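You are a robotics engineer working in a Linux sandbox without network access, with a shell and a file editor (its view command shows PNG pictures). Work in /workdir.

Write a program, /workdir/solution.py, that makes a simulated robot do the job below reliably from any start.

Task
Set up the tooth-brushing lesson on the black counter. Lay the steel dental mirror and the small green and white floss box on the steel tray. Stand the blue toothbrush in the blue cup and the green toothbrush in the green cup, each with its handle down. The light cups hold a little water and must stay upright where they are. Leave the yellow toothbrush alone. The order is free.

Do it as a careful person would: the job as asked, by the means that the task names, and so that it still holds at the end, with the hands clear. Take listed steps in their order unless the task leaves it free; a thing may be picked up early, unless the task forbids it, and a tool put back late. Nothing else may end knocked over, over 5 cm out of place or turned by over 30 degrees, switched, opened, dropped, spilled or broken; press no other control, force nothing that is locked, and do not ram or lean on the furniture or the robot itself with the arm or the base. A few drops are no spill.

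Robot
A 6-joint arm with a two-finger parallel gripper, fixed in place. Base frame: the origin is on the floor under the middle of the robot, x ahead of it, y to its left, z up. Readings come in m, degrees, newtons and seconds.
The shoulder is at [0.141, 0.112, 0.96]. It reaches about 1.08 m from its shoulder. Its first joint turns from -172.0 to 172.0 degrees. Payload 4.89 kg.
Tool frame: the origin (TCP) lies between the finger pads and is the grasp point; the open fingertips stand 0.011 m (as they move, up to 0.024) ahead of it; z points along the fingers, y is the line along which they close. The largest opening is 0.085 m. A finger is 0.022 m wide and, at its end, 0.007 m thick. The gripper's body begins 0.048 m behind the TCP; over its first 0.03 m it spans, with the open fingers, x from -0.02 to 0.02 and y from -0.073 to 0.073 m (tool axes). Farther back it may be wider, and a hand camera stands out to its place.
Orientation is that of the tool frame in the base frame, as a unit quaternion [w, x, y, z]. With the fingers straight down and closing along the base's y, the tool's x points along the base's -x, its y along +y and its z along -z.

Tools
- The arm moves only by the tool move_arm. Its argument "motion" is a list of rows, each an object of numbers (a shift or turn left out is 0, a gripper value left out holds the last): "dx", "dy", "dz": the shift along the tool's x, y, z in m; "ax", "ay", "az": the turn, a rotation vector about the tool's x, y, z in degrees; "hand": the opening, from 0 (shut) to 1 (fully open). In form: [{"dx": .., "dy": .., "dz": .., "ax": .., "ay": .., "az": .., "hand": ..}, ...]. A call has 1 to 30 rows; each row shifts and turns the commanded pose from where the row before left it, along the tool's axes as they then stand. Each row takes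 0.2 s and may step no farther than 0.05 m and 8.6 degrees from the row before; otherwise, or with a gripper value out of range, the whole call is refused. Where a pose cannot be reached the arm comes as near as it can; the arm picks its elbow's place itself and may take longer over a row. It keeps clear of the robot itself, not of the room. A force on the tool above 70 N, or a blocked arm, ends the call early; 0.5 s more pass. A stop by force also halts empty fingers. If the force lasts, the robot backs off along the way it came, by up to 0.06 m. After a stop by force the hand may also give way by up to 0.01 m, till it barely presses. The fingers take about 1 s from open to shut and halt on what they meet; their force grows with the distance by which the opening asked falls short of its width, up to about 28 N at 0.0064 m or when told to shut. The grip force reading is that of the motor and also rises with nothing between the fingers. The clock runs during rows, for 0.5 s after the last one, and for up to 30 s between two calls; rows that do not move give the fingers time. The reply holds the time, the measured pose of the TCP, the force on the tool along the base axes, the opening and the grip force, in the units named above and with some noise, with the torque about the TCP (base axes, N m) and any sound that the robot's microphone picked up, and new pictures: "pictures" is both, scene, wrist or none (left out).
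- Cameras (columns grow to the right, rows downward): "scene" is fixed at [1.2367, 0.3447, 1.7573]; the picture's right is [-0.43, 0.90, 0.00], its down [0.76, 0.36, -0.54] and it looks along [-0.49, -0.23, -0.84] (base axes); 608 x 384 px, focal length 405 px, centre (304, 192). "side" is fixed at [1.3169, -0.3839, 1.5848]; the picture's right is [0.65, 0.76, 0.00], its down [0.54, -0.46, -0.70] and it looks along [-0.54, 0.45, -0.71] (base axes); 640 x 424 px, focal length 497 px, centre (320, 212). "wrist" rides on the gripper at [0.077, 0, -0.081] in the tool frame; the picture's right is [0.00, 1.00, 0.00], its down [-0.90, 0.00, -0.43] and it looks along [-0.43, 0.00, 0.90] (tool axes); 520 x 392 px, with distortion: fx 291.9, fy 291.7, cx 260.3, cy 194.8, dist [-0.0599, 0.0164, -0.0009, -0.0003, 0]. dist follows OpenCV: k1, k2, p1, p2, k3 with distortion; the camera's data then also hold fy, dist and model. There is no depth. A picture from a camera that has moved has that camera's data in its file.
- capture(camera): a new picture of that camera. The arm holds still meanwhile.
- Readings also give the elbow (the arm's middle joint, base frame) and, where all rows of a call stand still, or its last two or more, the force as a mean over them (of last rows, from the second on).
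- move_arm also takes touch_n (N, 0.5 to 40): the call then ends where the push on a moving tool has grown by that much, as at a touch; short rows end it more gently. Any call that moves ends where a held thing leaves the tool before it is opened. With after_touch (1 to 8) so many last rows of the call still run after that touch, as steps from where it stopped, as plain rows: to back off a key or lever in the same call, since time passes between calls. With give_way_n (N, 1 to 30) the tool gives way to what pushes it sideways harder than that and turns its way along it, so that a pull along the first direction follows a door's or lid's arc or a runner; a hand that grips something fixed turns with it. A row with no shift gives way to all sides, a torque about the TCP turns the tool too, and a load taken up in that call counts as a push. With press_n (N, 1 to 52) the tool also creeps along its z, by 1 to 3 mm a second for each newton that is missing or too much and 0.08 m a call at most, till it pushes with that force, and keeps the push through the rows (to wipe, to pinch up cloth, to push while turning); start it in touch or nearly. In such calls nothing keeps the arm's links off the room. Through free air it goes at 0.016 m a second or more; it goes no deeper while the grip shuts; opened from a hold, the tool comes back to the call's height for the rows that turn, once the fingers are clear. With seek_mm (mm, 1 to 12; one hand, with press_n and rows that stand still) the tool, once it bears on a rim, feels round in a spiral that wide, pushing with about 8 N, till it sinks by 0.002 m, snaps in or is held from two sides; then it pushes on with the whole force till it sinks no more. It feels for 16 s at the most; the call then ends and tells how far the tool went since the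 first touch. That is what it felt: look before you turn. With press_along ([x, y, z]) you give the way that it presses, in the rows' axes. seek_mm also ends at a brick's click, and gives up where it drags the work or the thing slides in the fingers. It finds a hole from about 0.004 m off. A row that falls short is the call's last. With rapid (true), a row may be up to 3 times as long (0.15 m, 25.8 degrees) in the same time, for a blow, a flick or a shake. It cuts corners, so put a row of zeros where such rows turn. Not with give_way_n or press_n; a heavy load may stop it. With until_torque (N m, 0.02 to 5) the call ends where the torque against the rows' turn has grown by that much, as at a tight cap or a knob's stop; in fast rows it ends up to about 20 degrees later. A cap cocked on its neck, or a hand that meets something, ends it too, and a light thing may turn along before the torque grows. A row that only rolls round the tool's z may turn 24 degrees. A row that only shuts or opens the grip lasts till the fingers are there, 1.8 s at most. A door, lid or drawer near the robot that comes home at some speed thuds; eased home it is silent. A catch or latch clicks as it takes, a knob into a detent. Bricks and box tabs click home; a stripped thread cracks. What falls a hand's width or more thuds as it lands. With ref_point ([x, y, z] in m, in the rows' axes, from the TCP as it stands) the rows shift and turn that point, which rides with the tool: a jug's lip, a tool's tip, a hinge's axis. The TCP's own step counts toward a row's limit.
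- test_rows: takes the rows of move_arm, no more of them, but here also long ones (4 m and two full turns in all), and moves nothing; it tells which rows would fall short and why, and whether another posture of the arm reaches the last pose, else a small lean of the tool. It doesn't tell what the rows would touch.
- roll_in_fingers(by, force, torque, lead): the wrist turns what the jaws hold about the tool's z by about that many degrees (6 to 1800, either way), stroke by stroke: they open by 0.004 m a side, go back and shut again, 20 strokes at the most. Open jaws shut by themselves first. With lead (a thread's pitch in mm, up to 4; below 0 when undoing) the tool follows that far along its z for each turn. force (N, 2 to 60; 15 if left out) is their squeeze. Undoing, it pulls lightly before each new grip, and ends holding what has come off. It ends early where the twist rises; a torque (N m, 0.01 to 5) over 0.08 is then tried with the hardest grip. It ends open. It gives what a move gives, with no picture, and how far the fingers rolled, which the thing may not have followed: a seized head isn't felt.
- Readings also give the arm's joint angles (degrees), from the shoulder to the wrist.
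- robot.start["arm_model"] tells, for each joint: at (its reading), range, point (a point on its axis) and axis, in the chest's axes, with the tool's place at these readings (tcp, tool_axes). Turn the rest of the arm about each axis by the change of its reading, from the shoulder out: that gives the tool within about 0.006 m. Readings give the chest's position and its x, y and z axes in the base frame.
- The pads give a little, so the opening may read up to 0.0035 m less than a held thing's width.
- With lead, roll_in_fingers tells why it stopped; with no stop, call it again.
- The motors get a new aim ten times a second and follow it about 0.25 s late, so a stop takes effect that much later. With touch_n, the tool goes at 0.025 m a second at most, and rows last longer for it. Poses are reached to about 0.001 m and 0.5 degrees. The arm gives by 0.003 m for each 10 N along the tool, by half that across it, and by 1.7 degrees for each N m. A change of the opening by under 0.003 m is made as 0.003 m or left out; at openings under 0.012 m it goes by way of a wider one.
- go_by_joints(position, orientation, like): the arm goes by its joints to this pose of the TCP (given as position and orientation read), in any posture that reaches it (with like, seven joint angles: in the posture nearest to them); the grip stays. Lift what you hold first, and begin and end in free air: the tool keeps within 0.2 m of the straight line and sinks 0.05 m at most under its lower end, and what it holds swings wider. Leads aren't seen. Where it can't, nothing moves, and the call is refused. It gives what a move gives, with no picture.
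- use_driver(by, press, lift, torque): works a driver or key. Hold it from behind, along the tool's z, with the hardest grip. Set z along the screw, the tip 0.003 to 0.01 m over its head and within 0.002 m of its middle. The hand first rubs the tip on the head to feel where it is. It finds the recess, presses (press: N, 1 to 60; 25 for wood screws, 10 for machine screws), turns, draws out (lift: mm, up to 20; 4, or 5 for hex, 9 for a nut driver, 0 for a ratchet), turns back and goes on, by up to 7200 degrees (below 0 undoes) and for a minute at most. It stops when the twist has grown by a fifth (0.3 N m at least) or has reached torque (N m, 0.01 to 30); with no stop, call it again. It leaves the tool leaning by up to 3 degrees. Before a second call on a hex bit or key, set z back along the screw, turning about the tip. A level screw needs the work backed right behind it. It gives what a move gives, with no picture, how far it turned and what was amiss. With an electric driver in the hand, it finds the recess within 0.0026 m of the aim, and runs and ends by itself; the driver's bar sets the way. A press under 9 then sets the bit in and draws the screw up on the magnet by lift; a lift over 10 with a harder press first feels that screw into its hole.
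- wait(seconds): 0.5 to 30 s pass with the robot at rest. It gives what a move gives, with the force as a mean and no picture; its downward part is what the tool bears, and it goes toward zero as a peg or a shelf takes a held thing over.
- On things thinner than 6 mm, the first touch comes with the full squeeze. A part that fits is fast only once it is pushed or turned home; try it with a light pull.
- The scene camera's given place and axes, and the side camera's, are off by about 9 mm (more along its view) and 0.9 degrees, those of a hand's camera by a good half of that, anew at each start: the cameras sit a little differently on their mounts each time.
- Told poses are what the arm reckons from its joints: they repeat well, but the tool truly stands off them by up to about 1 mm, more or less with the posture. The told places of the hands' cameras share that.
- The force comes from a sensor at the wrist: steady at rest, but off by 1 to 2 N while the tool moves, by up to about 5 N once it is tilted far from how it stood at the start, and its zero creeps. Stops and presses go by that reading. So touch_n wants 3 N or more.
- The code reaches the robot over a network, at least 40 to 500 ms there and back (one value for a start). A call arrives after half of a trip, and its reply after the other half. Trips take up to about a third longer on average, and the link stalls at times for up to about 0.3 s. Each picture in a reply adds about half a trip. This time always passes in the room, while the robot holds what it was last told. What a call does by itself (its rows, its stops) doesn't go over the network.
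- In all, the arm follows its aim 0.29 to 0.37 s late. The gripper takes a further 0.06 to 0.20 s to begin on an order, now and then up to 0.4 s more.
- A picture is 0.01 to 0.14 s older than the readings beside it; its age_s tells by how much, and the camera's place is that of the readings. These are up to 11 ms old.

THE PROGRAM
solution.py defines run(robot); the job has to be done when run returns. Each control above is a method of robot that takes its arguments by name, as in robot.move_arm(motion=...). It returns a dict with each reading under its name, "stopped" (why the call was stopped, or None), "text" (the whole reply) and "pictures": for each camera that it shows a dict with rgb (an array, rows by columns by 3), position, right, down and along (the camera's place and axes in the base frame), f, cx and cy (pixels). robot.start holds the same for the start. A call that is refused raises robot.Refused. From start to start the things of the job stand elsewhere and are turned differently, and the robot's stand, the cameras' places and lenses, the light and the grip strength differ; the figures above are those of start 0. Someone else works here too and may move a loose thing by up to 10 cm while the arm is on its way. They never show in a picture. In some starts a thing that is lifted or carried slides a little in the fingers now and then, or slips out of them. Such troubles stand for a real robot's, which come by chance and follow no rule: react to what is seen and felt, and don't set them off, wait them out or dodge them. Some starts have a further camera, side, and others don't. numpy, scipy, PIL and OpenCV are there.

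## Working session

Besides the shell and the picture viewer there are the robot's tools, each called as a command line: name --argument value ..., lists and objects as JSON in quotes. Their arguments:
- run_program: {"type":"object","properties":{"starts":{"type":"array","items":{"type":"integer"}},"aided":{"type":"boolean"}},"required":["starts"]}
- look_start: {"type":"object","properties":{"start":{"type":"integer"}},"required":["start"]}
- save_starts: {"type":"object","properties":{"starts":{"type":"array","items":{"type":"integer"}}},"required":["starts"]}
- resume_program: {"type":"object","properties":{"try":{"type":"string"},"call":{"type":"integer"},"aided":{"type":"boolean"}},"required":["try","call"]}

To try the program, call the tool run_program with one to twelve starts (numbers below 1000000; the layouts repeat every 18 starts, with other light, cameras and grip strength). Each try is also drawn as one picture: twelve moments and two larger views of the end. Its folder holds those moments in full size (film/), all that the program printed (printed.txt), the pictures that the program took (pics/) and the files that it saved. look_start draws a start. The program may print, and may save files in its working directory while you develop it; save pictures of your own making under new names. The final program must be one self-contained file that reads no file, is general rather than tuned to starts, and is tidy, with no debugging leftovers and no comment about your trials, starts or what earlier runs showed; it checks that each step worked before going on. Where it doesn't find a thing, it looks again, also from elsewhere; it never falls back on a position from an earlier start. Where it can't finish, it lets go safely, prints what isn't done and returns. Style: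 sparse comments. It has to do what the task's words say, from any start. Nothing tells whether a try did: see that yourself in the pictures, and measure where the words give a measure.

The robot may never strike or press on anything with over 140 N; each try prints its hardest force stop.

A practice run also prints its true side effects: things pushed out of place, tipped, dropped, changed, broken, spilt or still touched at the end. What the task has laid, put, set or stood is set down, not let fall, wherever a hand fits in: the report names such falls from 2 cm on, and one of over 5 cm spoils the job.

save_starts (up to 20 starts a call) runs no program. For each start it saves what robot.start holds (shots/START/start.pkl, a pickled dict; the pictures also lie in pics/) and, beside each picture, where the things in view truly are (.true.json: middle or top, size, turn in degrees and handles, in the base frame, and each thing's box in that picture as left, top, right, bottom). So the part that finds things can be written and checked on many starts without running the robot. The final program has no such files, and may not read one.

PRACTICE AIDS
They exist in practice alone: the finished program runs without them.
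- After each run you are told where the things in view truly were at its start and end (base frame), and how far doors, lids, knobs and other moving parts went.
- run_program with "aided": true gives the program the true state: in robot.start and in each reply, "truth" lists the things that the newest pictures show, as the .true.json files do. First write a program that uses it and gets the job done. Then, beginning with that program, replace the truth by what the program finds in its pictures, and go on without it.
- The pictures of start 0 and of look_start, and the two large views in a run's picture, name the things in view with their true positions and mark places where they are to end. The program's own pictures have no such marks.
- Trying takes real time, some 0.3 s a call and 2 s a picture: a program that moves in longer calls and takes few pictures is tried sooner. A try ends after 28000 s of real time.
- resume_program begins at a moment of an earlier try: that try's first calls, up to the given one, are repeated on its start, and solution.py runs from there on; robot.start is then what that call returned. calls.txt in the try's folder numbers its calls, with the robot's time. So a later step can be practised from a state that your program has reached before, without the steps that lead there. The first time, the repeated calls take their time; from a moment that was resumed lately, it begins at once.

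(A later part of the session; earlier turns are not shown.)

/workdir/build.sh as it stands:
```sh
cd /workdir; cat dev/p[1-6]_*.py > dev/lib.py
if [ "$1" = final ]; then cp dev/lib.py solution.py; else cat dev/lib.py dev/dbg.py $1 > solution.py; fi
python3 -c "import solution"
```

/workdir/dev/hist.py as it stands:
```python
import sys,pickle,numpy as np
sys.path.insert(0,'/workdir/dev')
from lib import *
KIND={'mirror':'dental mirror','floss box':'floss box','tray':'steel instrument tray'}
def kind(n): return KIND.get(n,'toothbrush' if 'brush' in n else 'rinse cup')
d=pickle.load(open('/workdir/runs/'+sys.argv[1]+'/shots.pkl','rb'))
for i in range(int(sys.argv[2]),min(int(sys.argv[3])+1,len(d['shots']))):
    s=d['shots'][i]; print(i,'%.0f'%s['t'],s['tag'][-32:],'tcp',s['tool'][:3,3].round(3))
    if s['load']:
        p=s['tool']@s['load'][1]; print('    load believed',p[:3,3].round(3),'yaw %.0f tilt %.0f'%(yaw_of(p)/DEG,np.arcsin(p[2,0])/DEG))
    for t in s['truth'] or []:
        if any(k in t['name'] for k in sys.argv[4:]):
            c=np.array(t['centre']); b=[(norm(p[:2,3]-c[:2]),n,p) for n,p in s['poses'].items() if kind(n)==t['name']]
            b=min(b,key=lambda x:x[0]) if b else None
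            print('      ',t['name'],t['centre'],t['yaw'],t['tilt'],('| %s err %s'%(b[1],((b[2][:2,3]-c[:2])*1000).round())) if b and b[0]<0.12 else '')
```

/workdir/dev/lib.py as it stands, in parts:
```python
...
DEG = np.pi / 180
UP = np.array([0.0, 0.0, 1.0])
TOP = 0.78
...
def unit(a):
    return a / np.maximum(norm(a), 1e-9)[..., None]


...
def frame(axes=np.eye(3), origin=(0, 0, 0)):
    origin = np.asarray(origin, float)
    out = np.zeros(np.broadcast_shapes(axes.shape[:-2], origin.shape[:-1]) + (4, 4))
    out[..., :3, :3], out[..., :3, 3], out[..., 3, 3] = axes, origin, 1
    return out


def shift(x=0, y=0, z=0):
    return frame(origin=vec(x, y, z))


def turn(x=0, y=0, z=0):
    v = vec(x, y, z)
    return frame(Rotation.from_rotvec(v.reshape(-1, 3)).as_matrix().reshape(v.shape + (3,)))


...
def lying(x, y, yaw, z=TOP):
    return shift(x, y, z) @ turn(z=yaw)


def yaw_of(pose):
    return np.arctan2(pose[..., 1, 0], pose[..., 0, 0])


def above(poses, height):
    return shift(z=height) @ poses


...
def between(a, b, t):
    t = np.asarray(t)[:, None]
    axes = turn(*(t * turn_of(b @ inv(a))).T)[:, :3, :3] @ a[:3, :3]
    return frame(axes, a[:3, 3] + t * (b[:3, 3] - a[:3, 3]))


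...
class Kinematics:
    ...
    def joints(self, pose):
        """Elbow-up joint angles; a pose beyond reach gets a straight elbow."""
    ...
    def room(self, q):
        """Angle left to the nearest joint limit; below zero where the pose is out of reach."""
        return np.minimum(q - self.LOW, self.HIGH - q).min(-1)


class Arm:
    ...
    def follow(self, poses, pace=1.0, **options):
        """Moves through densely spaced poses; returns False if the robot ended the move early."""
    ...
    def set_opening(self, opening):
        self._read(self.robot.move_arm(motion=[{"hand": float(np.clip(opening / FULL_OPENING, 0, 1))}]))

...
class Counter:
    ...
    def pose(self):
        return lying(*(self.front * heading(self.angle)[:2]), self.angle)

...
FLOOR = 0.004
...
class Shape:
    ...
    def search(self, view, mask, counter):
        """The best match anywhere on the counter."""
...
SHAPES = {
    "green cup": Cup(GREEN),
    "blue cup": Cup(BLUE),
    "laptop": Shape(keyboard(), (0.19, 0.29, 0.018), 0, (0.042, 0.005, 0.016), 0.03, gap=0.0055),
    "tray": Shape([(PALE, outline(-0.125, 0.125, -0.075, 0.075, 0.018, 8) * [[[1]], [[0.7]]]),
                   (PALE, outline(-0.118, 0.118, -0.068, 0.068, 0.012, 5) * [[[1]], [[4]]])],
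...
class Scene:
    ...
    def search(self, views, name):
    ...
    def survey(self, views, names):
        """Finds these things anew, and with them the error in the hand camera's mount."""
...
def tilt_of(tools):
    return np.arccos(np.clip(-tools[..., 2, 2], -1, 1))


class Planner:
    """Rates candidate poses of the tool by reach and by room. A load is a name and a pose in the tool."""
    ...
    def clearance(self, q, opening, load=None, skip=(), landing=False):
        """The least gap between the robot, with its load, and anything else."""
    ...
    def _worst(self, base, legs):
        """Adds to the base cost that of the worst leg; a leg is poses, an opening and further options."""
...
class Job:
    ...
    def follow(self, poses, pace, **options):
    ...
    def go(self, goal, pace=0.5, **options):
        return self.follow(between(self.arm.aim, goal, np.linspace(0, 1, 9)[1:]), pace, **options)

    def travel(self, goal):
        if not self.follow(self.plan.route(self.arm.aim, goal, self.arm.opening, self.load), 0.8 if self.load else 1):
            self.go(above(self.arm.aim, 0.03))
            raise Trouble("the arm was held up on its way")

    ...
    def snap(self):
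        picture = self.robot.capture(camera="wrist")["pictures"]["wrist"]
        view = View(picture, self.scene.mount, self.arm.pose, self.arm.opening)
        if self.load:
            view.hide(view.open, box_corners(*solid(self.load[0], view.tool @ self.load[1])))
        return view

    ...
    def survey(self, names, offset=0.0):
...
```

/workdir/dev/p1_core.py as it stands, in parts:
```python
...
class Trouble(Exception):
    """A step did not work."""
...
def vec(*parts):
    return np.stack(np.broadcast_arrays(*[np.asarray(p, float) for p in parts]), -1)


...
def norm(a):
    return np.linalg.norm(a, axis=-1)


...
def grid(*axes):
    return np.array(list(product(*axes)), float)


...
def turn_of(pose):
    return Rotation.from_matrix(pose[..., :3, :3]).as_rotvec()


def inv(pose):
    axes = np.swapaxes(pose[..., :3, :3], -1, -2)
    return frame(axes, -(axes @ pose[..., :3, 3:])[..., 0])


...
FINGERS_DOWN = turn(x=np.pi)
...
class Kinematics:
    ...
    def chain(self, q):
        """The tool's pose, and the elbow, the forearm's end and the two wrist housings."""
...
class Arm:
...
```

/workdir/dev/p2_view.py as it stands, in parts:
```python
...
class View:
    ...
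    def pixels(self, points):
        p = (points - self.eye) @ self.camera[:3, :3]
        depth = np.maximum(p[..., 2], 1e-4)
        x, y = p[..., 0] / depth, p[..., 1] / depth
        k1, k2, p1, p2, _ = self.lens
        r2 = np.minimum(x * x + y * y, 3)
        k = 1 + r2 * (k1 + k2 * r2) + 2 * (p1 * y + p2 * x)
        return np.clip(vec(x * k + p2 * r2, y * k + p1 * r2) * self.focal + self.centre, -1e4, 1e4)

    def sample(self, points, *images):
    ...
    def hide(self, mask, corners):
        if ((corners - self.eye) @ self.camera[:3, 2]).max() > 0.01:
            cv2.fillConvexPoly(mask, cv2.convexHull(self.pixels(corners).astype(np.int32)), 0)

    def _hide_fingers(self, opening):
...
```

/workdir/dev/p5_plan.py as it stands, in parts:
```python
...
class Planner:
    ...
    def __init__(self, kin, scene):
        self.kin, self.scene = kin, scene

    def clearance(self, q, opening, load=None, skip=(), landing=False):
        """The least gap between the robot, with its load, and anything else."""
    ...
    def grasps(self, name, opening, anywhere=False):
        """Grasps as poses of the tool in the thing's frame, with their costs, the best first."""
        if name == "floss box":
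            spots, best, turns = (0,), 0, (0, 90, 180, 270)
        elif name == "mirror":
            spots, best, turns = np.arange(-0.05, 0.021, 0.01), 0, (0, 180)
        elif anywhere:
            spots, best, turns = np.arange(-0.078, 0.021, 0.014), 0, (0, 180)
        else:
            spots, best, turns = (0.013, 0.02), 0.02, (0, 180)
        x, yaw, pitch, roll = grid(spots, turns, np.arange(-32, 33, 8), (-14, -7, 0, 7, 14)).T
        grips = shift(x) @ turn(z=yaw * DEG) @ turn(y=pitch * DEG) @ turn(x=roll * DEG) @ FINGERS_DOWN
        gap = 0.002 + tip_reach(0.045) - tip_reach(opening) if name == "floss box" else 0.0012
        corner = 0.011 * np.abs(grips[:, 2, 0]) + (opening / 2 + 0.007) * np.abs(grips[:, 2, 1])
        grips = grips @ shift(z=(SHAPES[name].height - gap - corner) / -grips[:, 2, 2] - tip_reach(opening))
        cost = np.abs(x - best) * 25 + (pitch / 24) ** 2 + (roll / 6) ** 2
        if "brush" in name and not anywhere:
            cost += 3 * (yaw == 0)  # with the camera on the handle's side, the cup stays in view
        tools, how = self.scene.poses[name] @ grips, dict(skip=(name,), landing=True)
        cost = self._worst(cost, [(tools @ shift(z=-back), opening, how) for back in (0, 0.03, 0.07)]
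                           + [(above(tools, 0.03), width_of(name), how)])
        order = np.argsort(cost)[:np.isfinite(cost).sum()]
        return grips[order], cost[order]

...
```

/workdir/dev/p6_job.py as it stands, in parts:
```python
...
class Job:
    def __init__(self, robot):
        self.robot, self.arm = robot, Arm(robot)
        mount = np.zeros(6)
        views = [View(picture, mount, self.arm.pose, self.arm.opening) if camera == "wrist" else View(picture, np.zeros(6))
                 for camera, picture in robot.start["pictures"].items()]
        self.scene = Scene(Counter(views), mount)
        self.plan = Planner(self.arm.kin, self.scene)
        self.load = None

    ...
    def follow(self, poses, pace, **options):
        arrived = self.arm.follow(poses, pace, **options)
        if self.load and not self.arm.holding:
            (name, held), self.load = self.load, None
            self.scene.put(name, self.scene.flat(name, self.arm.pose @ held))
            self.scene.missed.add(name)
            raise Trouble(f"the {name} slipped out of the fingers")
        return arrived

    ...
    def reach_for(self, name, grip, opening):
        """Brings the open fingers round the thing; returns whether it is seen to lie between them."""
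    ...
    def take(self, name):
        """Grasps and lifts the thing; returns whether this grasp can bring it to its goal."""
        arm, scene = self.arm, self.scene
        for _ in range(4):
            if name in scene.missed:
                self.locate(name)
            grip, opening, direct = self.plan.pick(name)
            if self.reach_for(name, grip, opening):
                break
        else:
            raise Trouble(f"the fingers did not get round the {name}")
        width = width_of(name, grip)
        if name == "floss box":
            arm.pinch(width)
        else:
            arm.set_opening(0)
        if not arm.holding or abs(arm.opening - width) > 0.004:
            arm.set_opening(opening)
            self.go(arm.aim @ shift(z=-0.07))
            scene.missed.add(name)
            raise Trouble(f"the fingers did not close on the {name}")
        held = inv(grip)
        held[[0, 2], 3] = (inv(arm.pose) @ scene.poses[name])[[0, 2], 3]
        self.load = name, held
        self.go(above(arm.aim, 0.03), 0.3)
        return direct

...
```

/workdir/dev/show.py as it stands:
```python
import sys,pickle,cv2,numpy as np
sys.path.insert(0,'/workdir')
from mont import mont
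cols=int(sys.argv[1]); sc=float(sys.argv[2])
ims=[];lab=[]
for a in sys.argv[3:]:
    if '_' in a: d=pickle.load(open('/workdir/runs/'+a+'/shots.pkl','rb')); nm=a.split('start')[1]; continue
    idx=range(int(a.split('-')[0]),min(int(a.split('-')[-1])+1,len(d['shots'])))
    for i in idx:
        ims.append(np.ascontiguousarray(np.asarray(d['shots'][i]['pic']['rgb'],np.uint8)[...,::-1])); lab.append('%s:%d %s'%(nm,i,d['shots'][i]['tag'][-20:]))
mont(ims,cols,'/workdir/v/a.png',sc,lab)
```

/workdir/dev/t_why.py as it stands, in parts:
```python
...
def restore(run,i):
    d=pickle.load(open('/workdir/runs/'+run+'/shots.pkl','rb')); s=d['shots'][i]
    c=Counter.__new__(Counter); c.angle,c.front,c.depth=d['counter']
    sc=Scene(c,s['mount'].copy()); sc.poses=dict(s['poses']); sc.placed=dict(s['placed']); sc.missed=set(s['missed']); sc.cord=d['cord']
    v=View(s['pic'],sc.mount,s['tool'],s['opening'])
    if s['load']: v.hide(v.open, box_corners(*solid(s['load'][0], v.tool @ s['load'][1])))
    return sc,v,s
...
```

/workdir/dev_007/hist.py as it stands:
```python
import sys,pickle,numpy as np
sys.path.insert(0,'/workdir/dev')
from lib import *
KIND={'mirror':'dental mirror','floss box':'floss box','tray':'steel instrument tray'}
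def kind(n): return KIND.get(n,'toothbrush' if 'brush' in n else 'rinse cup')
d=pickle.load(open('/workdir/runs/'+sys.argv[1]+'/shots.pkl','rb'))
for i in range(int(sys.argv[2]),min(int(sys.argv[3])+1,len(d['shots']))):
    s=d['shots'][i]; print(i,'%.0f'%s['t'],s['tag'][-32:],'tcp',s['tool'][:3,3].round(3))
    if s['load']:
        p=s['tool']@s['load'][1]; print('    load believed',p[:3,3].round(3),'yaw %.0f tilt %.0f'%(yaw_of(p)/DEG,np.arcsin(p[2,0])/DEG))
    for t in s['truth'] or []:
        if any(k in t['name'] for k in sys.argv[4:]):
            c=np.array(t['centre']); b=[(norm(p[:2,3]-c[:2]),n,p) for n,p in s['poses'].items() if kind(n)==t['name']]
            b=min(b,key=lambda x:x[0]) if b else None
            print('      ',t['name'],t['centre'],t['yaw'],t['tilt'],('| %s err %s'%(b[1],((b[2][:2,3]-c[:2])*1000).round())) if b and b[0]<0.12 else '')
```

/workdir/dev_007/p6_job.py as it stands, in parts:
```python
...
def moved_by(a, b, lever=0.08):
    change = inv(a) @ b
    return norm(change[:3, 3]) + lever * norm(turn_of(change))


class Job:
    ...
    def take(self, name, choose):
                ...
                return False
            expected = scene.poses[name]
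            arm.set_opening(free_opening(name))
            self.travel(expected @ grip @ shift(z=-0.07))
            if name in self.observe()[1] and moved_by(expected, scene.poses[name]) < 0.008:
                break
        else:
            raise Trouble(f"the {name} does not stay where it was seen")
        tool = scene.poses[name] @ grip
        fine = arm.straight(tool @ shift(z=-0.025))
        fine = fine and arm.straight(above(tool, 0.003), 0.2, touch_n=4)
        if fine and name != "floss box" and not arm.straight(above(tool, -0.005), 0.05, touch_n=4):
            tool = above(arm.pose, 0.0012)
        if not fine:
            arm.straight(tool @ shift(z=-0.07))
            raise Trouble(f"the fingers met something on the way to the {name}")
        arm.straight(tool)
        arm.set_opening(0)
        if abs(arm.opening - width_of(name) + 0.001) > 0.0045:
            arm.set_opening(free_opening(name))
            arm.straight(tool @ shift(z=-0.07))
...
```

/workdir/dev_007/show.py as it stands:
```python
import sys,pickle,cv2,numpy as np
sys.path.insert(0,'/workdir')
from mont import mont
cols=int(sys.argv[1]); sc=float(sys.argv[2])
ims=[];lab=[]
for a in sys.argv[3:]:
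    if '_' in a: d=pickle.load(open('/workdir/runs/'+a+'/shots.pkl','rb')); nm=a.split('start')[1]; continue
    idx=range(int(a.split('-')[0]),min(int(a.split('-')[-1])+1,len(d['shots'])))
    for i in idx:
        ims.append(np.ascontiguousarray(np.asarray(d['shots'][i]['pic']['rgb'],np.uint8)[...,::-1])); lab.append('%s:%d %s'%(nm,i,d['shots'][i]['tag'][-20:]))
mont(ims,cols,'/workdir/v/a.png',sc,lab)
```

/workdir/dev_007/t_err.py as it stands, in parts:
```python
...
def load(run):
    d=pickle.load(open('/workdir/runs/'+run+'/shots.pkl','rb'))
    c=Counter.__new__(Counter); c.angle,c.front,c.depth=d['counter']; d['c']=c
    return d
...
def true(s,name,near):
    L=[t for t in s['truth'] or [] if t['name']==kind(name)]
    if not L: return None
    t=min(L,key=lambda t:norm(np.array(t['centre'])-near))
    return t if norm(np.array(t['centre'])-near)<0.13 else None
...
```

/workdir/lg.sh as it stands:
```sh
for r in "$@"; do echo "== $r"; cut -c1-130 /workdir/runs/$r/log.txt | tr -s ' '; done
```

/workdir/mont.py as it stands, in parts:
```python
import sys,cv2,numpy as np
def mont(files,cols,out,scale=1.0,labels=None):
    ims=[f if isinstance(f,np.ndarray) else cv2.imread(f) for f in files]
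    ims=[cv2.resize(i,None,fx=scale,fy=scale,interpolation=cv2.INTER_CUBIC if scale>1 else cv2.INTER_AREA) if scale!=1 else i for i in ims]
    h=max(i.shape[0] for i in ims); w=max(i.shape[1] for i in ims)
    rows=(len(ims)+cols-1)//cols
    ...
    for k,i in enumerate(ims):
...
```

View /workdir/v/a.png

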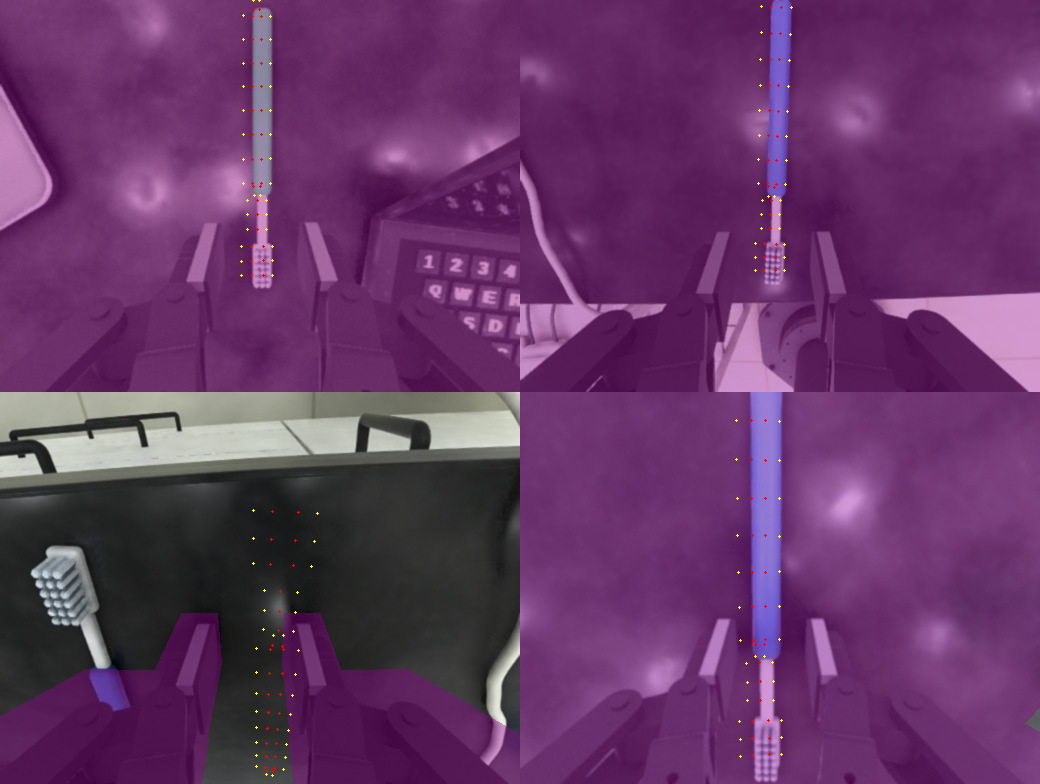

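```bash
cd /workdir && python3 - <<'E'
import pickle,glob,numpy as np
L=[pickle.load(open(f,'rb'))['pictures']['wrist'] for f in glob.glob('shots/*/start.pkl')]
A=np.array([[p['f'],*p['dist'],*p['rgb'].shape[:2]] for p in L]); print(A.min(0),A.max(0))
def sub(f,a,b):
    s=open(f).read(); assert s.count(a)==1,(f,a); open(f,'w').write(s.replace(a,b))
sub('dev/p2_view.py','''        depth = np.maximum(p[..., 2], 1e-4)
        x, y = p[..., 0] / depth, p[..., 1] / depth
        k1, k2, p1, p2, _ = self.lens
        r2 = np.minimum(x * x + y * y, 3)
        k = 1 + r2 * (k1 + k2 * r2) + 2 * (p1 * y + p2 * x)
        return np.clip(vec(x * k + p2 * r2, y * k + p1 * r2) * self.focal + self.centre, -1e4, 1e4)
''','''        ray = p[..., :2] / np.maximum(p[..., 2:], 1e-3)
        x, y = np.clip(ray[..., 0], -1.1, 1.1), np.clip(ray[..., 1], -0.9, 0.9)
        k1, k2, p1, p2, _ = self.lens
        r2 = x * x + y * y
        k = r2 * (k1 + k2 * r2) + 2 * (p1 * y + p2 * x)
        return (ray + vec(x * k + p2 * r2, y * k + p1 * r2)) * self.focal + self.centre
''')
sub('dev/p2_view.py','''        if ((corners - self.eye) @ self.camera[:3, 2]).max() > 0.01:
            cv2.fillConvexPoly(mask, cv2.convexHull(self.pixels(corners).astype(np.int32)), 0)
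''','''        """Blanks out a convex body, as far as it lies before the camera."""
        depth = ((corners - self.eye) @ self.camera[:3, 2] - 0.02)[:, None]
        front = depth[:, 0] > 0
        if front.any():
            part = depth[front, None] / (depth[front, None] - depth[~front])
            cuts = corners[front, None] * (1 - part) + corners[~front] * part
            points = self.pixels(np.vstack([corners[front], cuts.reshape(-1, 3)]))
            cv2.fillConvexPoly(mask, cv2.convexHull(points.astype(np.int32)), 0)
''')
sub('dev/p5_plan.py','''        self.kin, self.scene = kin, scene
''','''        self.kin, self.scene = kin, scene
        self.failed_grasps = []
''')
sub('dev/p5_plan.py','''        tools, how = self.scene.poses[name] @ grips, dict(skip=(name,), landing=True)
''','''        tools, how = self.scene.poses[name] @ grips, dict(skip=(name,), landing=True)
        cost += sum(2 * np.exp(-moved_by(failed, tools) / 0.025) for failed in self.failed_grasps)
''')
sub('dev/p6_job.py','''            if self.reach_for(name, grip, opening):
                break
''','''            tool = scene.poses[name] @ grip
            if self.reach_for(name, grip, opening):
                break
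            self.plan.failed_grasps.append(tool)
''')
sub('dev/p6_job.py','''            scene.missed.add(name)
            raise Trouble(f"the fingers did not close on the {name}")''','''            scene.missed.add(name)
            self.plan.failed_grasps.append(tool)
            raise Trouble(f"the fingers did not close on the {name}")''')
E
sh build.sh; cd dev; python3 t_why.py 009_start10 17 "green brush" 009_start15 27 "blue brush" 009_start0 71 "blue brush"; cd ..; python3 - <<'E'
import json
for t in json.load(open('/workdir/shots/0/pics/000_scene.true.json')) if 0 else []: pass
import glob; print(glob.glob('/workdir/shots/0/*')+glob.glob('/workdir/shots/0/*/*'))
import pickle
d=pickle.load(open('/workdir/runs/009_start0/shots.pkl','rb'))
for t in d['shots'][1]['truth']:
    if 'cup' in t['name'] or 'tray' in t['name']: print(t)
E
python3 dev/show.py 3 0.7 009_start0 0-2 5-7
```

```text
[ 2.919e+02 -5.990e-02  1.640e-02 -9.000e-04 -3.000e-04  0.000e+00
  3.920e+02  5.200e+02] [ 2.919e+02 -5.990e-02  1.640e-02 -9.000e-04 -3.000e-04  0.000e+00
  3.920e+02  5.200e+02]
009_start10 17 green brush believed [0.99 0.99 1.   1.  ]
  tracked 0.99 1.0 [0.99 0.99 1.   1.  ] moved [ 0.5 -0.3  0. ]
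  search (array([0.99, 1.  ]), array([ 0.6, -0.4,  0. ]))
009_start15 27 blue brush believed [1.   0.99 0.83 1.  ]
  tracked 0.99 0.88 [1.   0.97 0.83 1.  ] moved [ 0.5 -0.3  0. ]
  search (array([0.99, 0.88]), array([-0. , -0.1,  0. ]))
009_start0 71 blue brush believed [0.98 1.   0.75 1.  ]
  tracked 0.99 0.81 [0.98 1.   0.75 1.  ] moved [ 0.9 -0.5  0. ]
  search (array([0.99, 0.81]), array([ 1.2, -0.6,  0. ]))
['/workdir/shots/0/start.pkl', '/workdir/shots/0/pics', '/workdir/shots/0/pics/000_wrist.true.json', '/workdir/shots/0/pics/000_scene.png', '/workdir/shots/0/pics/000_side.true.json', '/workdir/shots/0/pics/000_wrist.json', '/workdir/shots/0/pics/000_scene.json', '/workdir/shots/0/pics/000_scene.true.json', '/workdir/shots/0/pics/000_wrist.png', '/workdir/shots/0/pics/000_side.json', '/workdir/shots/0/pics/000_side.png']
{'name': 'steel instrument tray', 'centre': [0.93, 0.158, 0.789], 'size': [0.25, 0.15, 0.018], 'yaw': 0.0, 'tilt': 0, 'foot_top_z': [0.78, 0.798]}
{'name': 'rinse cup', 'centre': [0.988, 0.193, 0.82], 'size': [0.071, 0.068, 0.08], 'yaw': -175.0, 'tilt': 93, 'foot_top_z': [0.77, 0.87]}
{'name': 'rinse cup', 'centre': [0.932, -0.02, 0.82], 'size': [0.071, 0.068, 0.08], 'yaw': 37.0, 'tilt': 0, 'foot_top_z': [0.78, 0.86]}
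```

View /workdir/v/a.png

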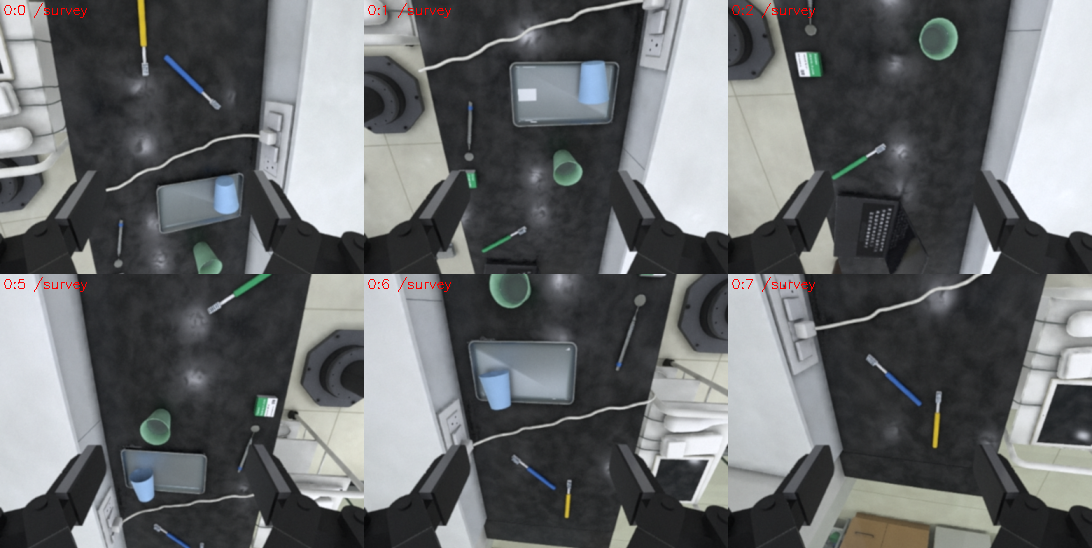

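```bash
cd /workdir && cat > dev/x_right.py <<'E'

def _run(robot):
    job=Job(robot); arm=job.arm
    job.survey([n for n in SHAPES if n!='blue cup'])
    axis=unit(np.array((0.15,-0.987,-0.052))); side=unit(np.cross(UP,axis)); top=np.cross(axis,side)
    cup=frame(np.column_stack([-top,np.cross(axis,-top),axis]),(0.988,0.193,0.82))   # middle
    grip=turn(y=(180+45)*DEG)
    for g in (turn(y=135*DEG),turn(y=135*DEG)@turn(z=np.pi)):
        t=cup@g; end=lying(0.987,0.19,yaw_of(cup@turn(y=-np.pi/2)),TOP+FLOOR+0.04)@g
        print(t[:3,:3].round(2).T,[np.round(arm.kin.room(arm.kin.joints(p))/DEG) for p in (t,end)],end[:3,:3].round(2).T)
    g=turn(y=135*DEG)@turn(z=np.pi)
    t=cup@g; end=lying(0.987,0.19,yaw_of(cup@turn(y=-np.pi/2)),TOP+FLOOR+0.04)@g
    job.travel(t@shift(z=-0.09)); job.snap()
    job.go(t,0.15,touch_n=4); job.snap()
    for o in (0.066,0.061,0.057,0.053,0.049):
        arm.set_opening(o); print(o,arm.opening,arm.squeeze)
        if arm.squeeze>6: break
    job.go(above(t,0.04),0.3); job.snap()
    arm.follow(between(arm.aim,above(end,0.03),np.linspace(0,1,20)[1:]),0.6); job.snap()
    job.go(above(end,-0.01),0.1,touch_n=3.5); print(arm.pose[:3,3],arm.squeeze); job.snap()
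    arm.set_opening(0.085); job.go(arm.aim@shift(z=-0.09),0.3); job.snap()
E
sh build.sh dev/x_right.py; python3 - <<'E'
import sys; sys.path.insert(0,'/workdir/dev')
from lib import *
import pickle
kin=Kinematics(pickle.load(open('/workdir/shots/0/start.pkl','rb')))
axis=unit(np.array((0.15,-0.987,-0.052))); side=unit(np.cross(UP,axis)); top=np.cross(axis,side)
cup=frame(np.column_stack([-top,np.cross(axis,-top),axis]),(0.988,0.193,0.82))
for g in (turn(y=135*DEG),turn(y=135*DEG)@turn(z=np.pi)):
    t=cup@g; end=lying(0.987,0.19,yaw_of(cup@turn(y=-np.pi/2)),TOP+FLOOR+0.04)@g
    print(t[:3,:3].round(2).T,[np.round(kin.joints(p)/DEG) for p in (t,end)],end[:3,:3].round(2).T)
E
```

```text
[[-0.1   0.66  0.74]
 [ 0.99  0.15 -0.  ]
 [-0.11  0.73 -0.67]] [array([-7., 87.,  0., 70., 44., 67.]), array([ 14.,  87.,   0.,  82., 135.,  97.])] [[-0.11  0.7  -0.71]
 [ 0.99  0.15  0.  ]
 [ 0.11 -0.7  -0.71]]
[[ 0.1  -0.66 -0.74]
 [-0.99 -0.15 -0.  ]
 [-0.11  0.73 -0.67]] [array([  -7.,   87.,    0.,   70.,   44., -113.]), array([ 14.,  87.,   0.,  82., 135., -83.])] [[ 0.11 -0.7   0.71]
 [-0.99 -0.15  0.  ]
 [ 0.11 -0.7  -0.71]]
```

```bash
cd /workdir && cat > dev/x_plan.py <<'E'

def x_plan(plan,pose,name='blue cup'):
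    level, roll, slant, flip = grid((0.035,0.045,0.055), np.arange(0,360,5), (40,48,56,64,72), (0,180)).T
    grips = shift(z=level) @ turn(z=roll*DEG) @ turn(y=slant*DEG) @ FINGERS_DOWN @ turn(z=flip*DEG)
    tools=pose@grips; how=dict(skip=(name,))
    cost=plan._worst(tilt_of(tools)+slant*DEG,[(tools@shift(z=-b),0.078,how) for b in (0,0.03,0.08)]+[(above(tools,0.05),0.06,how)])
    out=[]
    for i in np.argsort(cost)[:8]:
        ends=lying(0.987,0.19,np.arange(0,360,10)*DEG,TOP+FLOOR)@grips[i]
        c=plan._worst(0.3*norm(plan.kin.joints(ends)-plan.kin.joints(tools[i])),[(ends@shift(z=-b),0.085,how) for b in (0,0.03,0.08)]+[(above(ends,0.05),0.06,how)])
        print(level[i],roll[i],slant[i],flip[i],cost[i].round(2),tools[i][:3,2].round(2),plan.clearance(plan.kin.joints(tools[i]),0.078,**how).round(4),c.min().round(2),ends[c.argmin()][:3,2].round(2))
        out.append((cost[i]+c.min(),tools[i],ends[c.argmin()]))
    return min(out,key=lambda o:o[0])[1:]
axis=unit(np.array((0.15,-0.987,-0.052))); side=unit(np.cross(UP,axis)); top=np.cross(axis,side)
XCUP=frame(np.column_stack([-top,np.cross(axis,-top),axis]),(0.988,0.193,0.82))@shift(z=-0.04)
E
cd dev; cat > x_t.py <<'E'
from t_why import *
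exec(open('x_plan.py').read())
sc,v,s=restore('009_start0',16); sc.poses.pop('blue cup',None)
kin=Kinematics(pickle.load(open('/workdir/shots/0/start.pkl','rb')))
x_plan(Planner(kin,sc),XCUP)
E
python3 x_t.py
```

```text
0.045 190.0 72.0 0.0 2.05 [ 0.11  0.38 -0.92] 0.0158 inf [ 0.94  0.17 -0.31]
0.045 190.0 72.0 180.0 2.05 [ 0.11  0.38 -0.92] 0.0158 inf [ 0.94  0.17 -0.31]
0.045 190.0 64.0 180.0 2.1 [ 0.08  0.5  -0.86] 0.0155 1.14 [ 0.45 -0.78 -0.44]
0.045 190.0 64.0 0.0 2.1 [ 0.08  0.5  -0.86] 0.0155 inf [ 0.89  0.16 -0.44]
0.035 190.0 72.0 0.0 2.11 [ 0.11  0.38 -0.92] 0.0146 inf [ 0.94  0.17 -0.31]
0.035 190.0 72.0 180.0 2.11 [ 0.11  0.38 -0.92] 0.0146 inf [ 0.94  0.17 -0.31]
0.055 190.0 72.0 180.0 2.12 [ 0.11  0.38 -0.92] 0.0147 inf [ 0.94  0.17 -0.31]
0.055 190.0 72.0 0.0 2.12 [ 0.11  0.38 -0.92] 0.0147 inf [ 0.94  0.17 -0.31]
```

```bash
cd /workdir && cat dev/x_plan.py > dev/x_right.py; cat >> dev/x_right.py <<'E'

def _run(robot):
    job=Job(robot); arm=job.arm
    job.survey([n for n in SHAPES if n!='blue cup'])
    t,end=x_plan(job.plan,XCUP)
    job.travel(t@shift(z=-0.09)); job.snap(); arm.set_opening(0.078)
    job.go(t,0.15,touch_n=4); job.snap()
    for o in (0.066,0.061,0.057,0.053,0.049):
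        arm.set_opening(o); print(o,arm.opening,arm.squeeze)
        if arm.squeeze>6: break
    job.go(above(t,0.05),0.3); job.snap()
    job.travel(above(end,0.04)); job.snap()
    job.go(above(end,-0.01),0.1,touch_n=3.5); print(arm.pose[:3,3],end[:3,3],arm.squeeze); job.snap()
    arm.set_opening(0.085); job.go(arm.aim@shift(z=-0.09),0.3); job.snap()
E
sh build.sh dev/x_right.py
```

```text
(no output)
```

run_program --starts '[0]' --aided true

```text
start 0: the program ran to its end; ended at 65 s after 33 calls; force stops 2, the hardest at 264 N; side effects: cup broken; spilled 8 ml or g; cup was pushed out of place; cup was pushed out of place; steel tray was pushed out of place; cup was dropped, not set down; picture: runs/010_start0/film.png
truly, at the start (base frame, m): dental mirror middle [0.695, 0.067, 0.784], turned -100.0 degrees; steel instrument tray middle [0.93, 0.158, 0.789], turned 0.0 degrees; floss box middle [0.67, -0.068, 0.789], turned -92.0 degrees; toothbrush middle [0.911, 0.482, 0.787], turned -43.0 degrees; rinse cup middle [0.988, 0.193, 0.82], turned -175.0 degrees; toothbrush middle [0.744, -0.326, 0.787], turned 32.0 degrees; rinse cup middle [0.932, -0.02, 0.82], turned 37.0 degrees
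truly, at the end (base frame, m): dental mirror middle [0.695, 0.067, 0.784], turned -100.0 degrees; steel instrument tray middle [0.968, -0.041, 0.789], turned -2.0 degrees; floss box middle [0.67, -0.068, 0.789], turned -92.0 degrees; toothbrush middle [0.911, 0.482, 0.787], turned -43.0 degrees; rinse cup middle [0.891, -0.197, 0.804], turned -170.0 degrees; toothbrush middle [0.744, -0.326, 0.787], turned 32.0 degrees; rinse cup middle [0.933, -0.145, 0.82], turned 33.0 degrees
truly, parts that move: socket switch turns from 0 (shut) to 14 (open) degrees: -0 at the start, -0 to -0 on the way, -0 at the end; laptop lid turns from 0 (shut) to 125 (open) degrees: 108.1 at the start, 108.1 to 108.1 on the way, 108.1 at the end; socket switch turns from 0 (shut) to 14 (open) degrees: -0 at the start, -0 to -0 on the way, -0 at the end; socket switch turns from 0 (shut) to 14 (open) degrees: -0 at the start, -0 to -0 on the way, -0 at the end
0.045 190.0 72.0 0.0 2.05 [ 0.11  0.38 -0.92] 0.0157 inf [ 0.94  0.17 -0.31]
0.045 190.0 72.0 180.0 2.05 [ 0.11  0.38 -0.92] 0.0157 inf [ 0.94  0.17 -0.31]
0.035 190.0 72.0 0.0 2.08 [ 0.11  0.38 -0.92] 0.0151 inf [ 0.94  0.17 -0.31]
0.035 190.0 72.0 180.0 2.08 [ 0.11  0.38 -0.92] 0.0151 inf [ 0.94  0.17 -0.31]
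0.035 190.0 64.0 180.0 2.1 [ 0.08  0.5  -0.86] 0.0153 1.7 [ 0.45 -0.78 -0.44]
0.035 190.0 64.0 0.0 2.1 [ 0.08  0.5  -0.86] 0.0153 inf [ 0.89  0.16 -0.44]
0.045 190.0 64.0 180.0 2.11 [ 0.08  0.5  -0.86] 0.0154 1.13 [ 0.45 -0.78 -0.44]
0.045 190.0 64.0 0.0 2.11 [ 0.08  0.5  -0.86] 0.0154 inf [ 0.89  0.16 -0.44]
0.066 0.0665 0.0
0.061 0.0615 1.0
0.057 0.0592 6.4
[0.9863 0.1903 0.8313] [0.987 0.19  0.829] 6.3
```

```bash
cd /workdir && sh lg.sh 010_start0; tail -n 18 runs/010_start0/calls.txt | cut -c1-200; python3 dev/hist.py 010_start0 8 13 cup tray; python3 dev/show.py 3 0.7 010_start0 8-13
```

```text
== 010_start0
 47.9 c24 z 0.8208 open 0.057 0.0592 6.4 Fz 3.8 
 59.0 c31 z 0.7995 open 0.085 0.0772 0.1 Fz 12.1 row 1: the force on the tool passed 
 62.1 c32 z 0.8861 open 0.0393 0.0 Fz 31.2 row 1: the force on the tool passed crack, thud
16 27.9 s capture
17 37.3 s move_arm
18 37.5 s capture
19 38.8 s move_arm
20 43.4 s move_arm
21 43.6 s capture
22 44.9 s move_arm
23 46.1 s move_arm
24 47.9 s move_arm
25 49.9 s move_arm
26 50.1 s capture
27 53.8 s move_arm
28 54.0 s capture
29 57.1 s move_arm
30 57.3 s capture
31 59.0 s move_arm
32 62.1 s move_arm
33 65.0 s capture
8 37  tcp [0.982 0.143 0.897]
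       steel instrument tray [0.93, 0.158, 0.789] 0.0 0 | tray err [-1. -1.]
       rinse cup [0.988, 0.193, 0.82] -175.0 93 
       rinse cup [0.932, -0.02, 0.82] 37.0 0 | green cup err [-1. -1.]
9 43  tcp [0.989 0.187 0.82 ]
       steel instrument tray [0.93, 0.158, 0.789] 0.0 0 | tray err [-1. -1.]
       rinse cup [0.988, 0.193, 0.82] -175.0 93 
       rinse cup [0.932, -0.02, 0.82] 37.0 0 | green cup err [-1. -1.]
10 50  tcp [0.989 0.188 0.87 ]
       steel instrument tray [0.93, 0.158, 0.789] 0.0 0 | tray err [-1. -1.]
       rinse cup [0.989, 0.194, 0.869] -174.0 93 
       rinse cup [0.932, -0.02, 0.82] 37.0 0 | green cup err [-1. -1.]
11 54  tcp [0.986 0.19  0.868]
       steel instrument tray [0.93, 0.158, 0.789] 0.0 0 | tray err [-1. -1.]
       rinse cup [0.988, 0.191, 0.865] -125.0 1 
       rinse cup [0.932, -0.02, 0.82] 37.0 0 | green cup err [-1. -1.]
12 57  tcp [0.986 0.19  0.831]
       steel instrument tray [0.93, 0.158, 0.789] 0.0 0 | tray err [-1. -1.]
       rinse cup [0.988, 0.191, 0.828] -125.0 1 
       rinse cup [0.932, -0.02, 0.82] 37.0 0 | green cup err [-1. -1.]
13 62  tcp [0.989 0.053 0.886]
       steel instrument tray [0.968, -0.041, 0.789] -2.0 0 
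       rinse cup [0.887, -0.2, 0.804] -158.0 83 
       rinse cup [0.933, -0.145, 0.82] 33.0 0 
```

View /workdir/runs/010_start0/film.png

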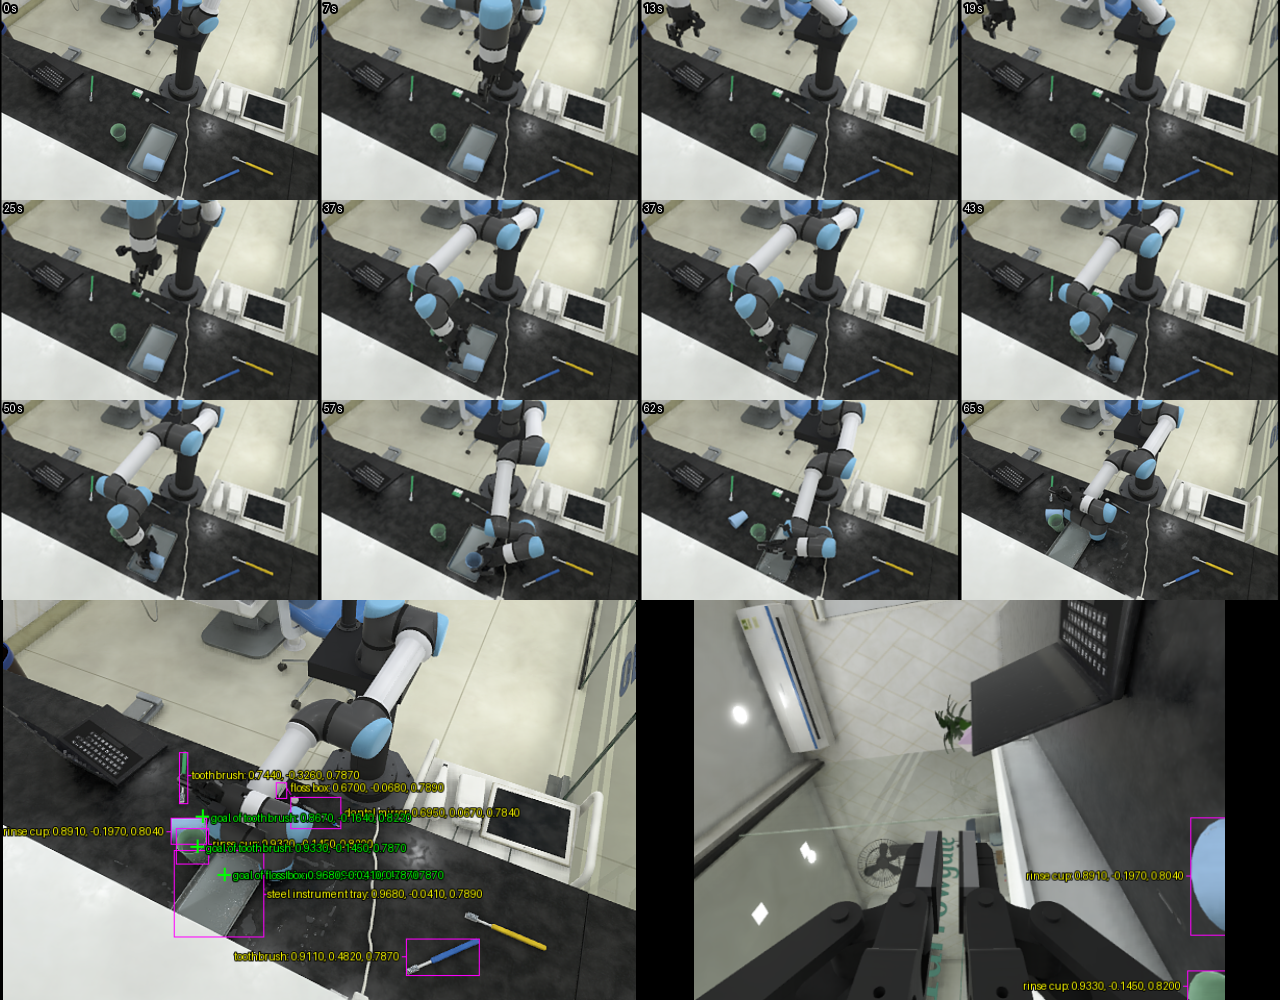

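```bash
cd /workdir && ls runs/010_start0 runs/010_start0/film; cat > dev/x_probe.py <<'E'

def run(robot):
    s=robot.start; print(s['text'][:900])
    w,x,y,z=s['orientation']; pose=frame(Rotation.from_quat([x,y,z,w]).as_matrix(),s['position'])
    kin=Kinematics.__new__(Kinematics); kin.base=np.array(BASE)
    print('mine',(kin.joints(pose)/DEG).round(1))
    print(robot.test_rows(motion=[{'hand':1}])['text'][:600])
    print(robot.test_rows(motion=[{'dz':-0.01}])['text'][:600])
    r=robot.move_arm(motion=[{'hand':1}]); print(r['text'][:1200])
E
python3 - <<'E'
import sys,pickle; sys.path.insert(0,'/workdir/dev')
from lib import *
st=pickle.load(open('/workdir/runs/010_start0/shots.pkl','rb'))
k=Kinematics(st['start']); print(k.base, st['start']['arm_model'])
open('/workdir/dev/x_probe.py','a').write('BASE=%r\n'%(k.base.tolist(),))
for s in st['shots'][8:]: print((k.joints(s['tool'])/DEG).round(1))
E
sh build.sh dev/x_probe.py
```

```text
runs/010_start0:
calls.txt
film
film.png
log.txt
pics
printed.txt
shots.pkl
solution.py

runs/010_start0/film:
00_0s.png
01_7s.png
02_13s.png
03_19s.png
04_25s.png
05_37s.png
06_37s.png
07_43s.png
08_50s.png
09_57s.png
10_62s.png
11_65s.png
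[ 6.0e-02 -1.0e-04  9.6e-01] {'at': [-35.88, -15.97, 0.0, 111.61, 95.59, 90.03, -35.77], 'range': [[-170.0, 170.0], [-95.0, 112.0], [0.0, 0.0], [2.0, 164.0], [-66.0, 273.0], [-170.0, 170.0], [-175.0, 175.0]], 'point': [[0.06, 0.0, 0.0], [0.1409, 0.1118, 0.0], [0.1409, 0.1118, 0.0], [-0.0306, 0.0742, 0.4086], [0.2855, -0.1544, 0.3701], [0.3599, -0.0515, 0.3701], [0.4408, -0.1101, 0.27]], 'axis': [[0.0, 0.0, 1.0], [0.586, 0.8103, 0.0], [0.0, 0.0, 0.0], [0.586, 0.8103, 0.0], [-0.586, -0.8103, 0.0], [-0.8103, 0.586, 0.001], [-0.0011, 0.0001, -1.0]], 'slides': [False, False, False, False, False, False, False], 'tcp': [0.4407, -0.1101, 0.1279], 'tool_axes': [[-1.0, 0.0018, 0.0011], [0.0018, 1.0, 0.0001], [-0.0011, 0.0001, -1.0]]}
[  -7.1   70.2   19.8   91.3   59.5 -107.4]
[  -4.3   76.    19.6   98.5   59.7 -104.2]
[  -4.2   74.2   16.1   93.4   59.7 -104. ]
[  16.2   80.8   23.2  129.9  150.1 -119.3]
[  16.2   84.1   21.6  131.6  150.1 -119.1]
[  9.5  96.9   0.  138.8 166.2 -82. ]
```

resume_program --try "010_start0" --call 29 --aided true

```text
start 0: the program ran to its end; ended at 61 s after 3 calls; force stops 1, the hardest at 264 N; side effects: cup broken; spilled 14 ml or g; cup was pushed out of place; cup was pushed out of place; steel tray was pushed out of place; steel tray is still touched; picture: runs/011_start0/film.png
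truly, at the start (base frame, m): dental mirror middle [0.695, 0.067, 0.784], turned -100.0 degrees; steel instrument tray middle [0.93, 0.158, 0.789], turned 0.0 degrees; floss box middle [0.67, -0.068, 0.789], turned -92.0 degrees; toothbrush middle [0.911, 0.482, 0.787], turned -43.0 degrees; rinse cup middle [0.988, 0.193, 0.82], turned -175.0 degrees; toothbrush middle [0.744, -0.326, 0.787], turned 32.0 degrees; rinse cup middle [0.932, -0.02, 0.82], turned 37.0 degrees
truly, at the end (base frame, m): dental mirror middle [0.695, 0.067, 0.784], turned -100.0 degrees; steel instrument tray middle [0.947, 0.114, 0.789], turned 1.0 degrees; floss box middle [0.67, -0.068, 0.789], turned -92.0 degrees; toothbrush middle [0.911, 0.482, 0.787], turned -43.0 degrees; rinse cup middle [0.758, 0.0, 0.807], turned -115.0 degrees; toothbrush middle [0.744, -0.326, 0.787], turned 32.0 degrees; rinse cup middle [0.932, -0.02, 0.82], turned 37.0 degrees; socket switch middle [1.096, 0.31, 0.85], turned to -0.0 degrees (shut 0.0, open 14.0); scanner plug middle [1.084, 0.35, 0.847], turned -90.0 degrees
truly, parts that move: socket switch turns from 0 (shut) to 14 (open) degrees: -0 at the start, -0 to -0 on the way, -0 at the end; laptop lid turns from 0 (shut) to 125 (open) degrees: 108.1 at the start, 108.1 to 108.1 on the way, 108.1 at the end; first upper drawer slides from 0 (shut) to 300 (open) mm: 0 at the start, 0 to 0 on the way, 0 at the end
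time_s: 57.1
position: [0.9865, 0.1903, 0.8313]
orientation: [0.261, 0.738, -0.424, 0.455]
ft_force: [0.4, 0.6, 0.0]
moment: [-0.07, 0.02, -0.02]
opening: 0.0592
finger_force: 6.2
joint angles: [16.2, 84.2, 0.0, 21.5, 131.5, 150.0, -119.1]
elbow: [0.464, 0.1249, 1.003]
out of reach, approached as far as the arm can: row 11 (row 11: the arm would meet the robot's body; short by 0.003 m and 0.0 degrees)
joints allow a turn about the tool's z of: [0.0, 0.0]
chest position: [-0.0, -0.0001, 0.96]
chest axes: [[1.0, 0.0, 0.0], [0.0, 1.0, 0.0], [0.0, 0.0, 1.0]]
mine [  16.2   84.2   21.5  131.5  150.1 -119.1]
every row is in reach
would fall short: row 1 (row 1: the arm would meet the robot's body; short by 0.01 m and 0.0 degrees; no clear posture reaches the last pose from here; it does with the tool turned by [7.0, -12.0, 27.0] degrees about the base axes)
time_s: 59.1
position: [0.9837, 0.1724, 0.7994]
orientation: [0.298, 0.691, -0.471, 0.462]
ft_force: [224.4, 69.3, 13.8]
mean force: [10.91, -0.76, -5.92]
moment: [-9.16, 5.25, -15.05]
opening: 0.0772
finger_force: 0.1
joint angles: [15.8, 96.6, 0.0, -0.4, 112.1, 155.6, -105.8]
elbow: [0.464, 0.122, 0.911]
joints allow a turn about the tool's z of: [140.0, -50.0]
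chest position: [0.0005, 0.0003, 0.96]
chest axes: [[1.0, 0.0001, -0.0005], [-0.0001, 1.0, -0.0004], [0.0005, 0.0004, 1.0]]
stops so far: 1, the hardest at 264 N
stopped in row 1: the force on the tool passed its limit at 264 N (the readings are from after the stop); the commanded pose is now the measured one
```

```bash
cd /workdir && cat > dev/x_probe.py <<'E'

import re
def run(robot):
    arm=Arm(robot); kin=arm.kin; q0=kin.joints(arm.pose); out=[]
    def probe(a,b,n=22):
        qs=np.vstack([np.linspace(q0,np.array(a)*DEG,9)[1:],np.linspace(a,b,n+1)[1:]*DEG])
        poses=np.concatenate([[arm.pose],kin.chain(qs)[0]]); st=inv(poses[:-1])@poses[1:]
        rows=[dict(zip(("dx","dy","dz","ax","ay","az"),r)) for r in np.hstack([st[:,:3,3],turn_of(st)/DEG]).tolist()]
        try: t=robot.test_rows(motion=rows)['text']
        except robot.Refused as e: t='REFUSED '+str(e)
        m=re.search(r'rows? (\d+)',t)
        out.append((a,b,t,(qs[int(m.group(1))-1]/DEG).round() if m else None))
    for q4 in (30,60,90,110,130,150,180,210):
        for q6 in range(-165,166,30):
            for q5 in (167,13): probe((-20,10,100,q4,90,q6),(-20,10,100,q4,q5,q6))
    for q5 in (50,90,130):
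        for q6 in range(-165,166,55):
            for q4 in (-40,260): probe((-20,10,100,110,q5,q6),(-20,10,100,q4,q5,q6))
    for q1 in (-45,-20,0,16,40):
        for q3 in (20,50): probe((q1,50,q3,100,90,0),(q1,110,q3,130,90,0))
    pickle.dump(out,open('probe.pkl','wb')); print(len(out))
E
sh build.sh dev/x_probe.py
```

```text
(no output)
```

run_program --starts '[0]' --aided true

```text
start 0: the program ran to its end; ended at 47 s after 244 calls; force stops 0; side effects: none; picture: runs/012_start0/film.png
truly, at the start (base frame, m): dental mirror middle [0.695, 0.067, 0.784], turned -100.0 degrees; steel instrument tray middle [0.93, 0.158, 0.789], turned 0.0 degrees; floss box middle [0.67, -0.068, 0.789], turned -92.0 degrees; toothbrush middle [0.911, 0.482, 0.787], turned -43.0 degrees; rinse cup middle [0.988, 0.193, 0.82], turned -175.0 degrees; toothbrush middle [0.744, -0.326, 0.787], turned 32.0 degrees; rinse cup middle [0.932, -0.02, 0.82], turned 37.0 degrees
truly, at the end (base frame, m): dental mirror middle [0.695, 0.067, 0.784], turned -100.0 degrees; steel instrument tray middle [0.93, 0.158, 0.789], turned 0.0 degrees; floss box middle [0.67, -0.068, 0.789], turned -92.0 degrees; toothbrush middle [0.911, 0.482, 0.787], turned -43.0 degrees; rinse cup middle [0.988, 0.193, 0.82], turned -175.0 degrees; toothbrush middle [0.744, -0.326, 0.787], turned 32.0 degrees; rinse cup middle [0.932, -0.02, 0.82], turned 37.0 degrees
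244
```

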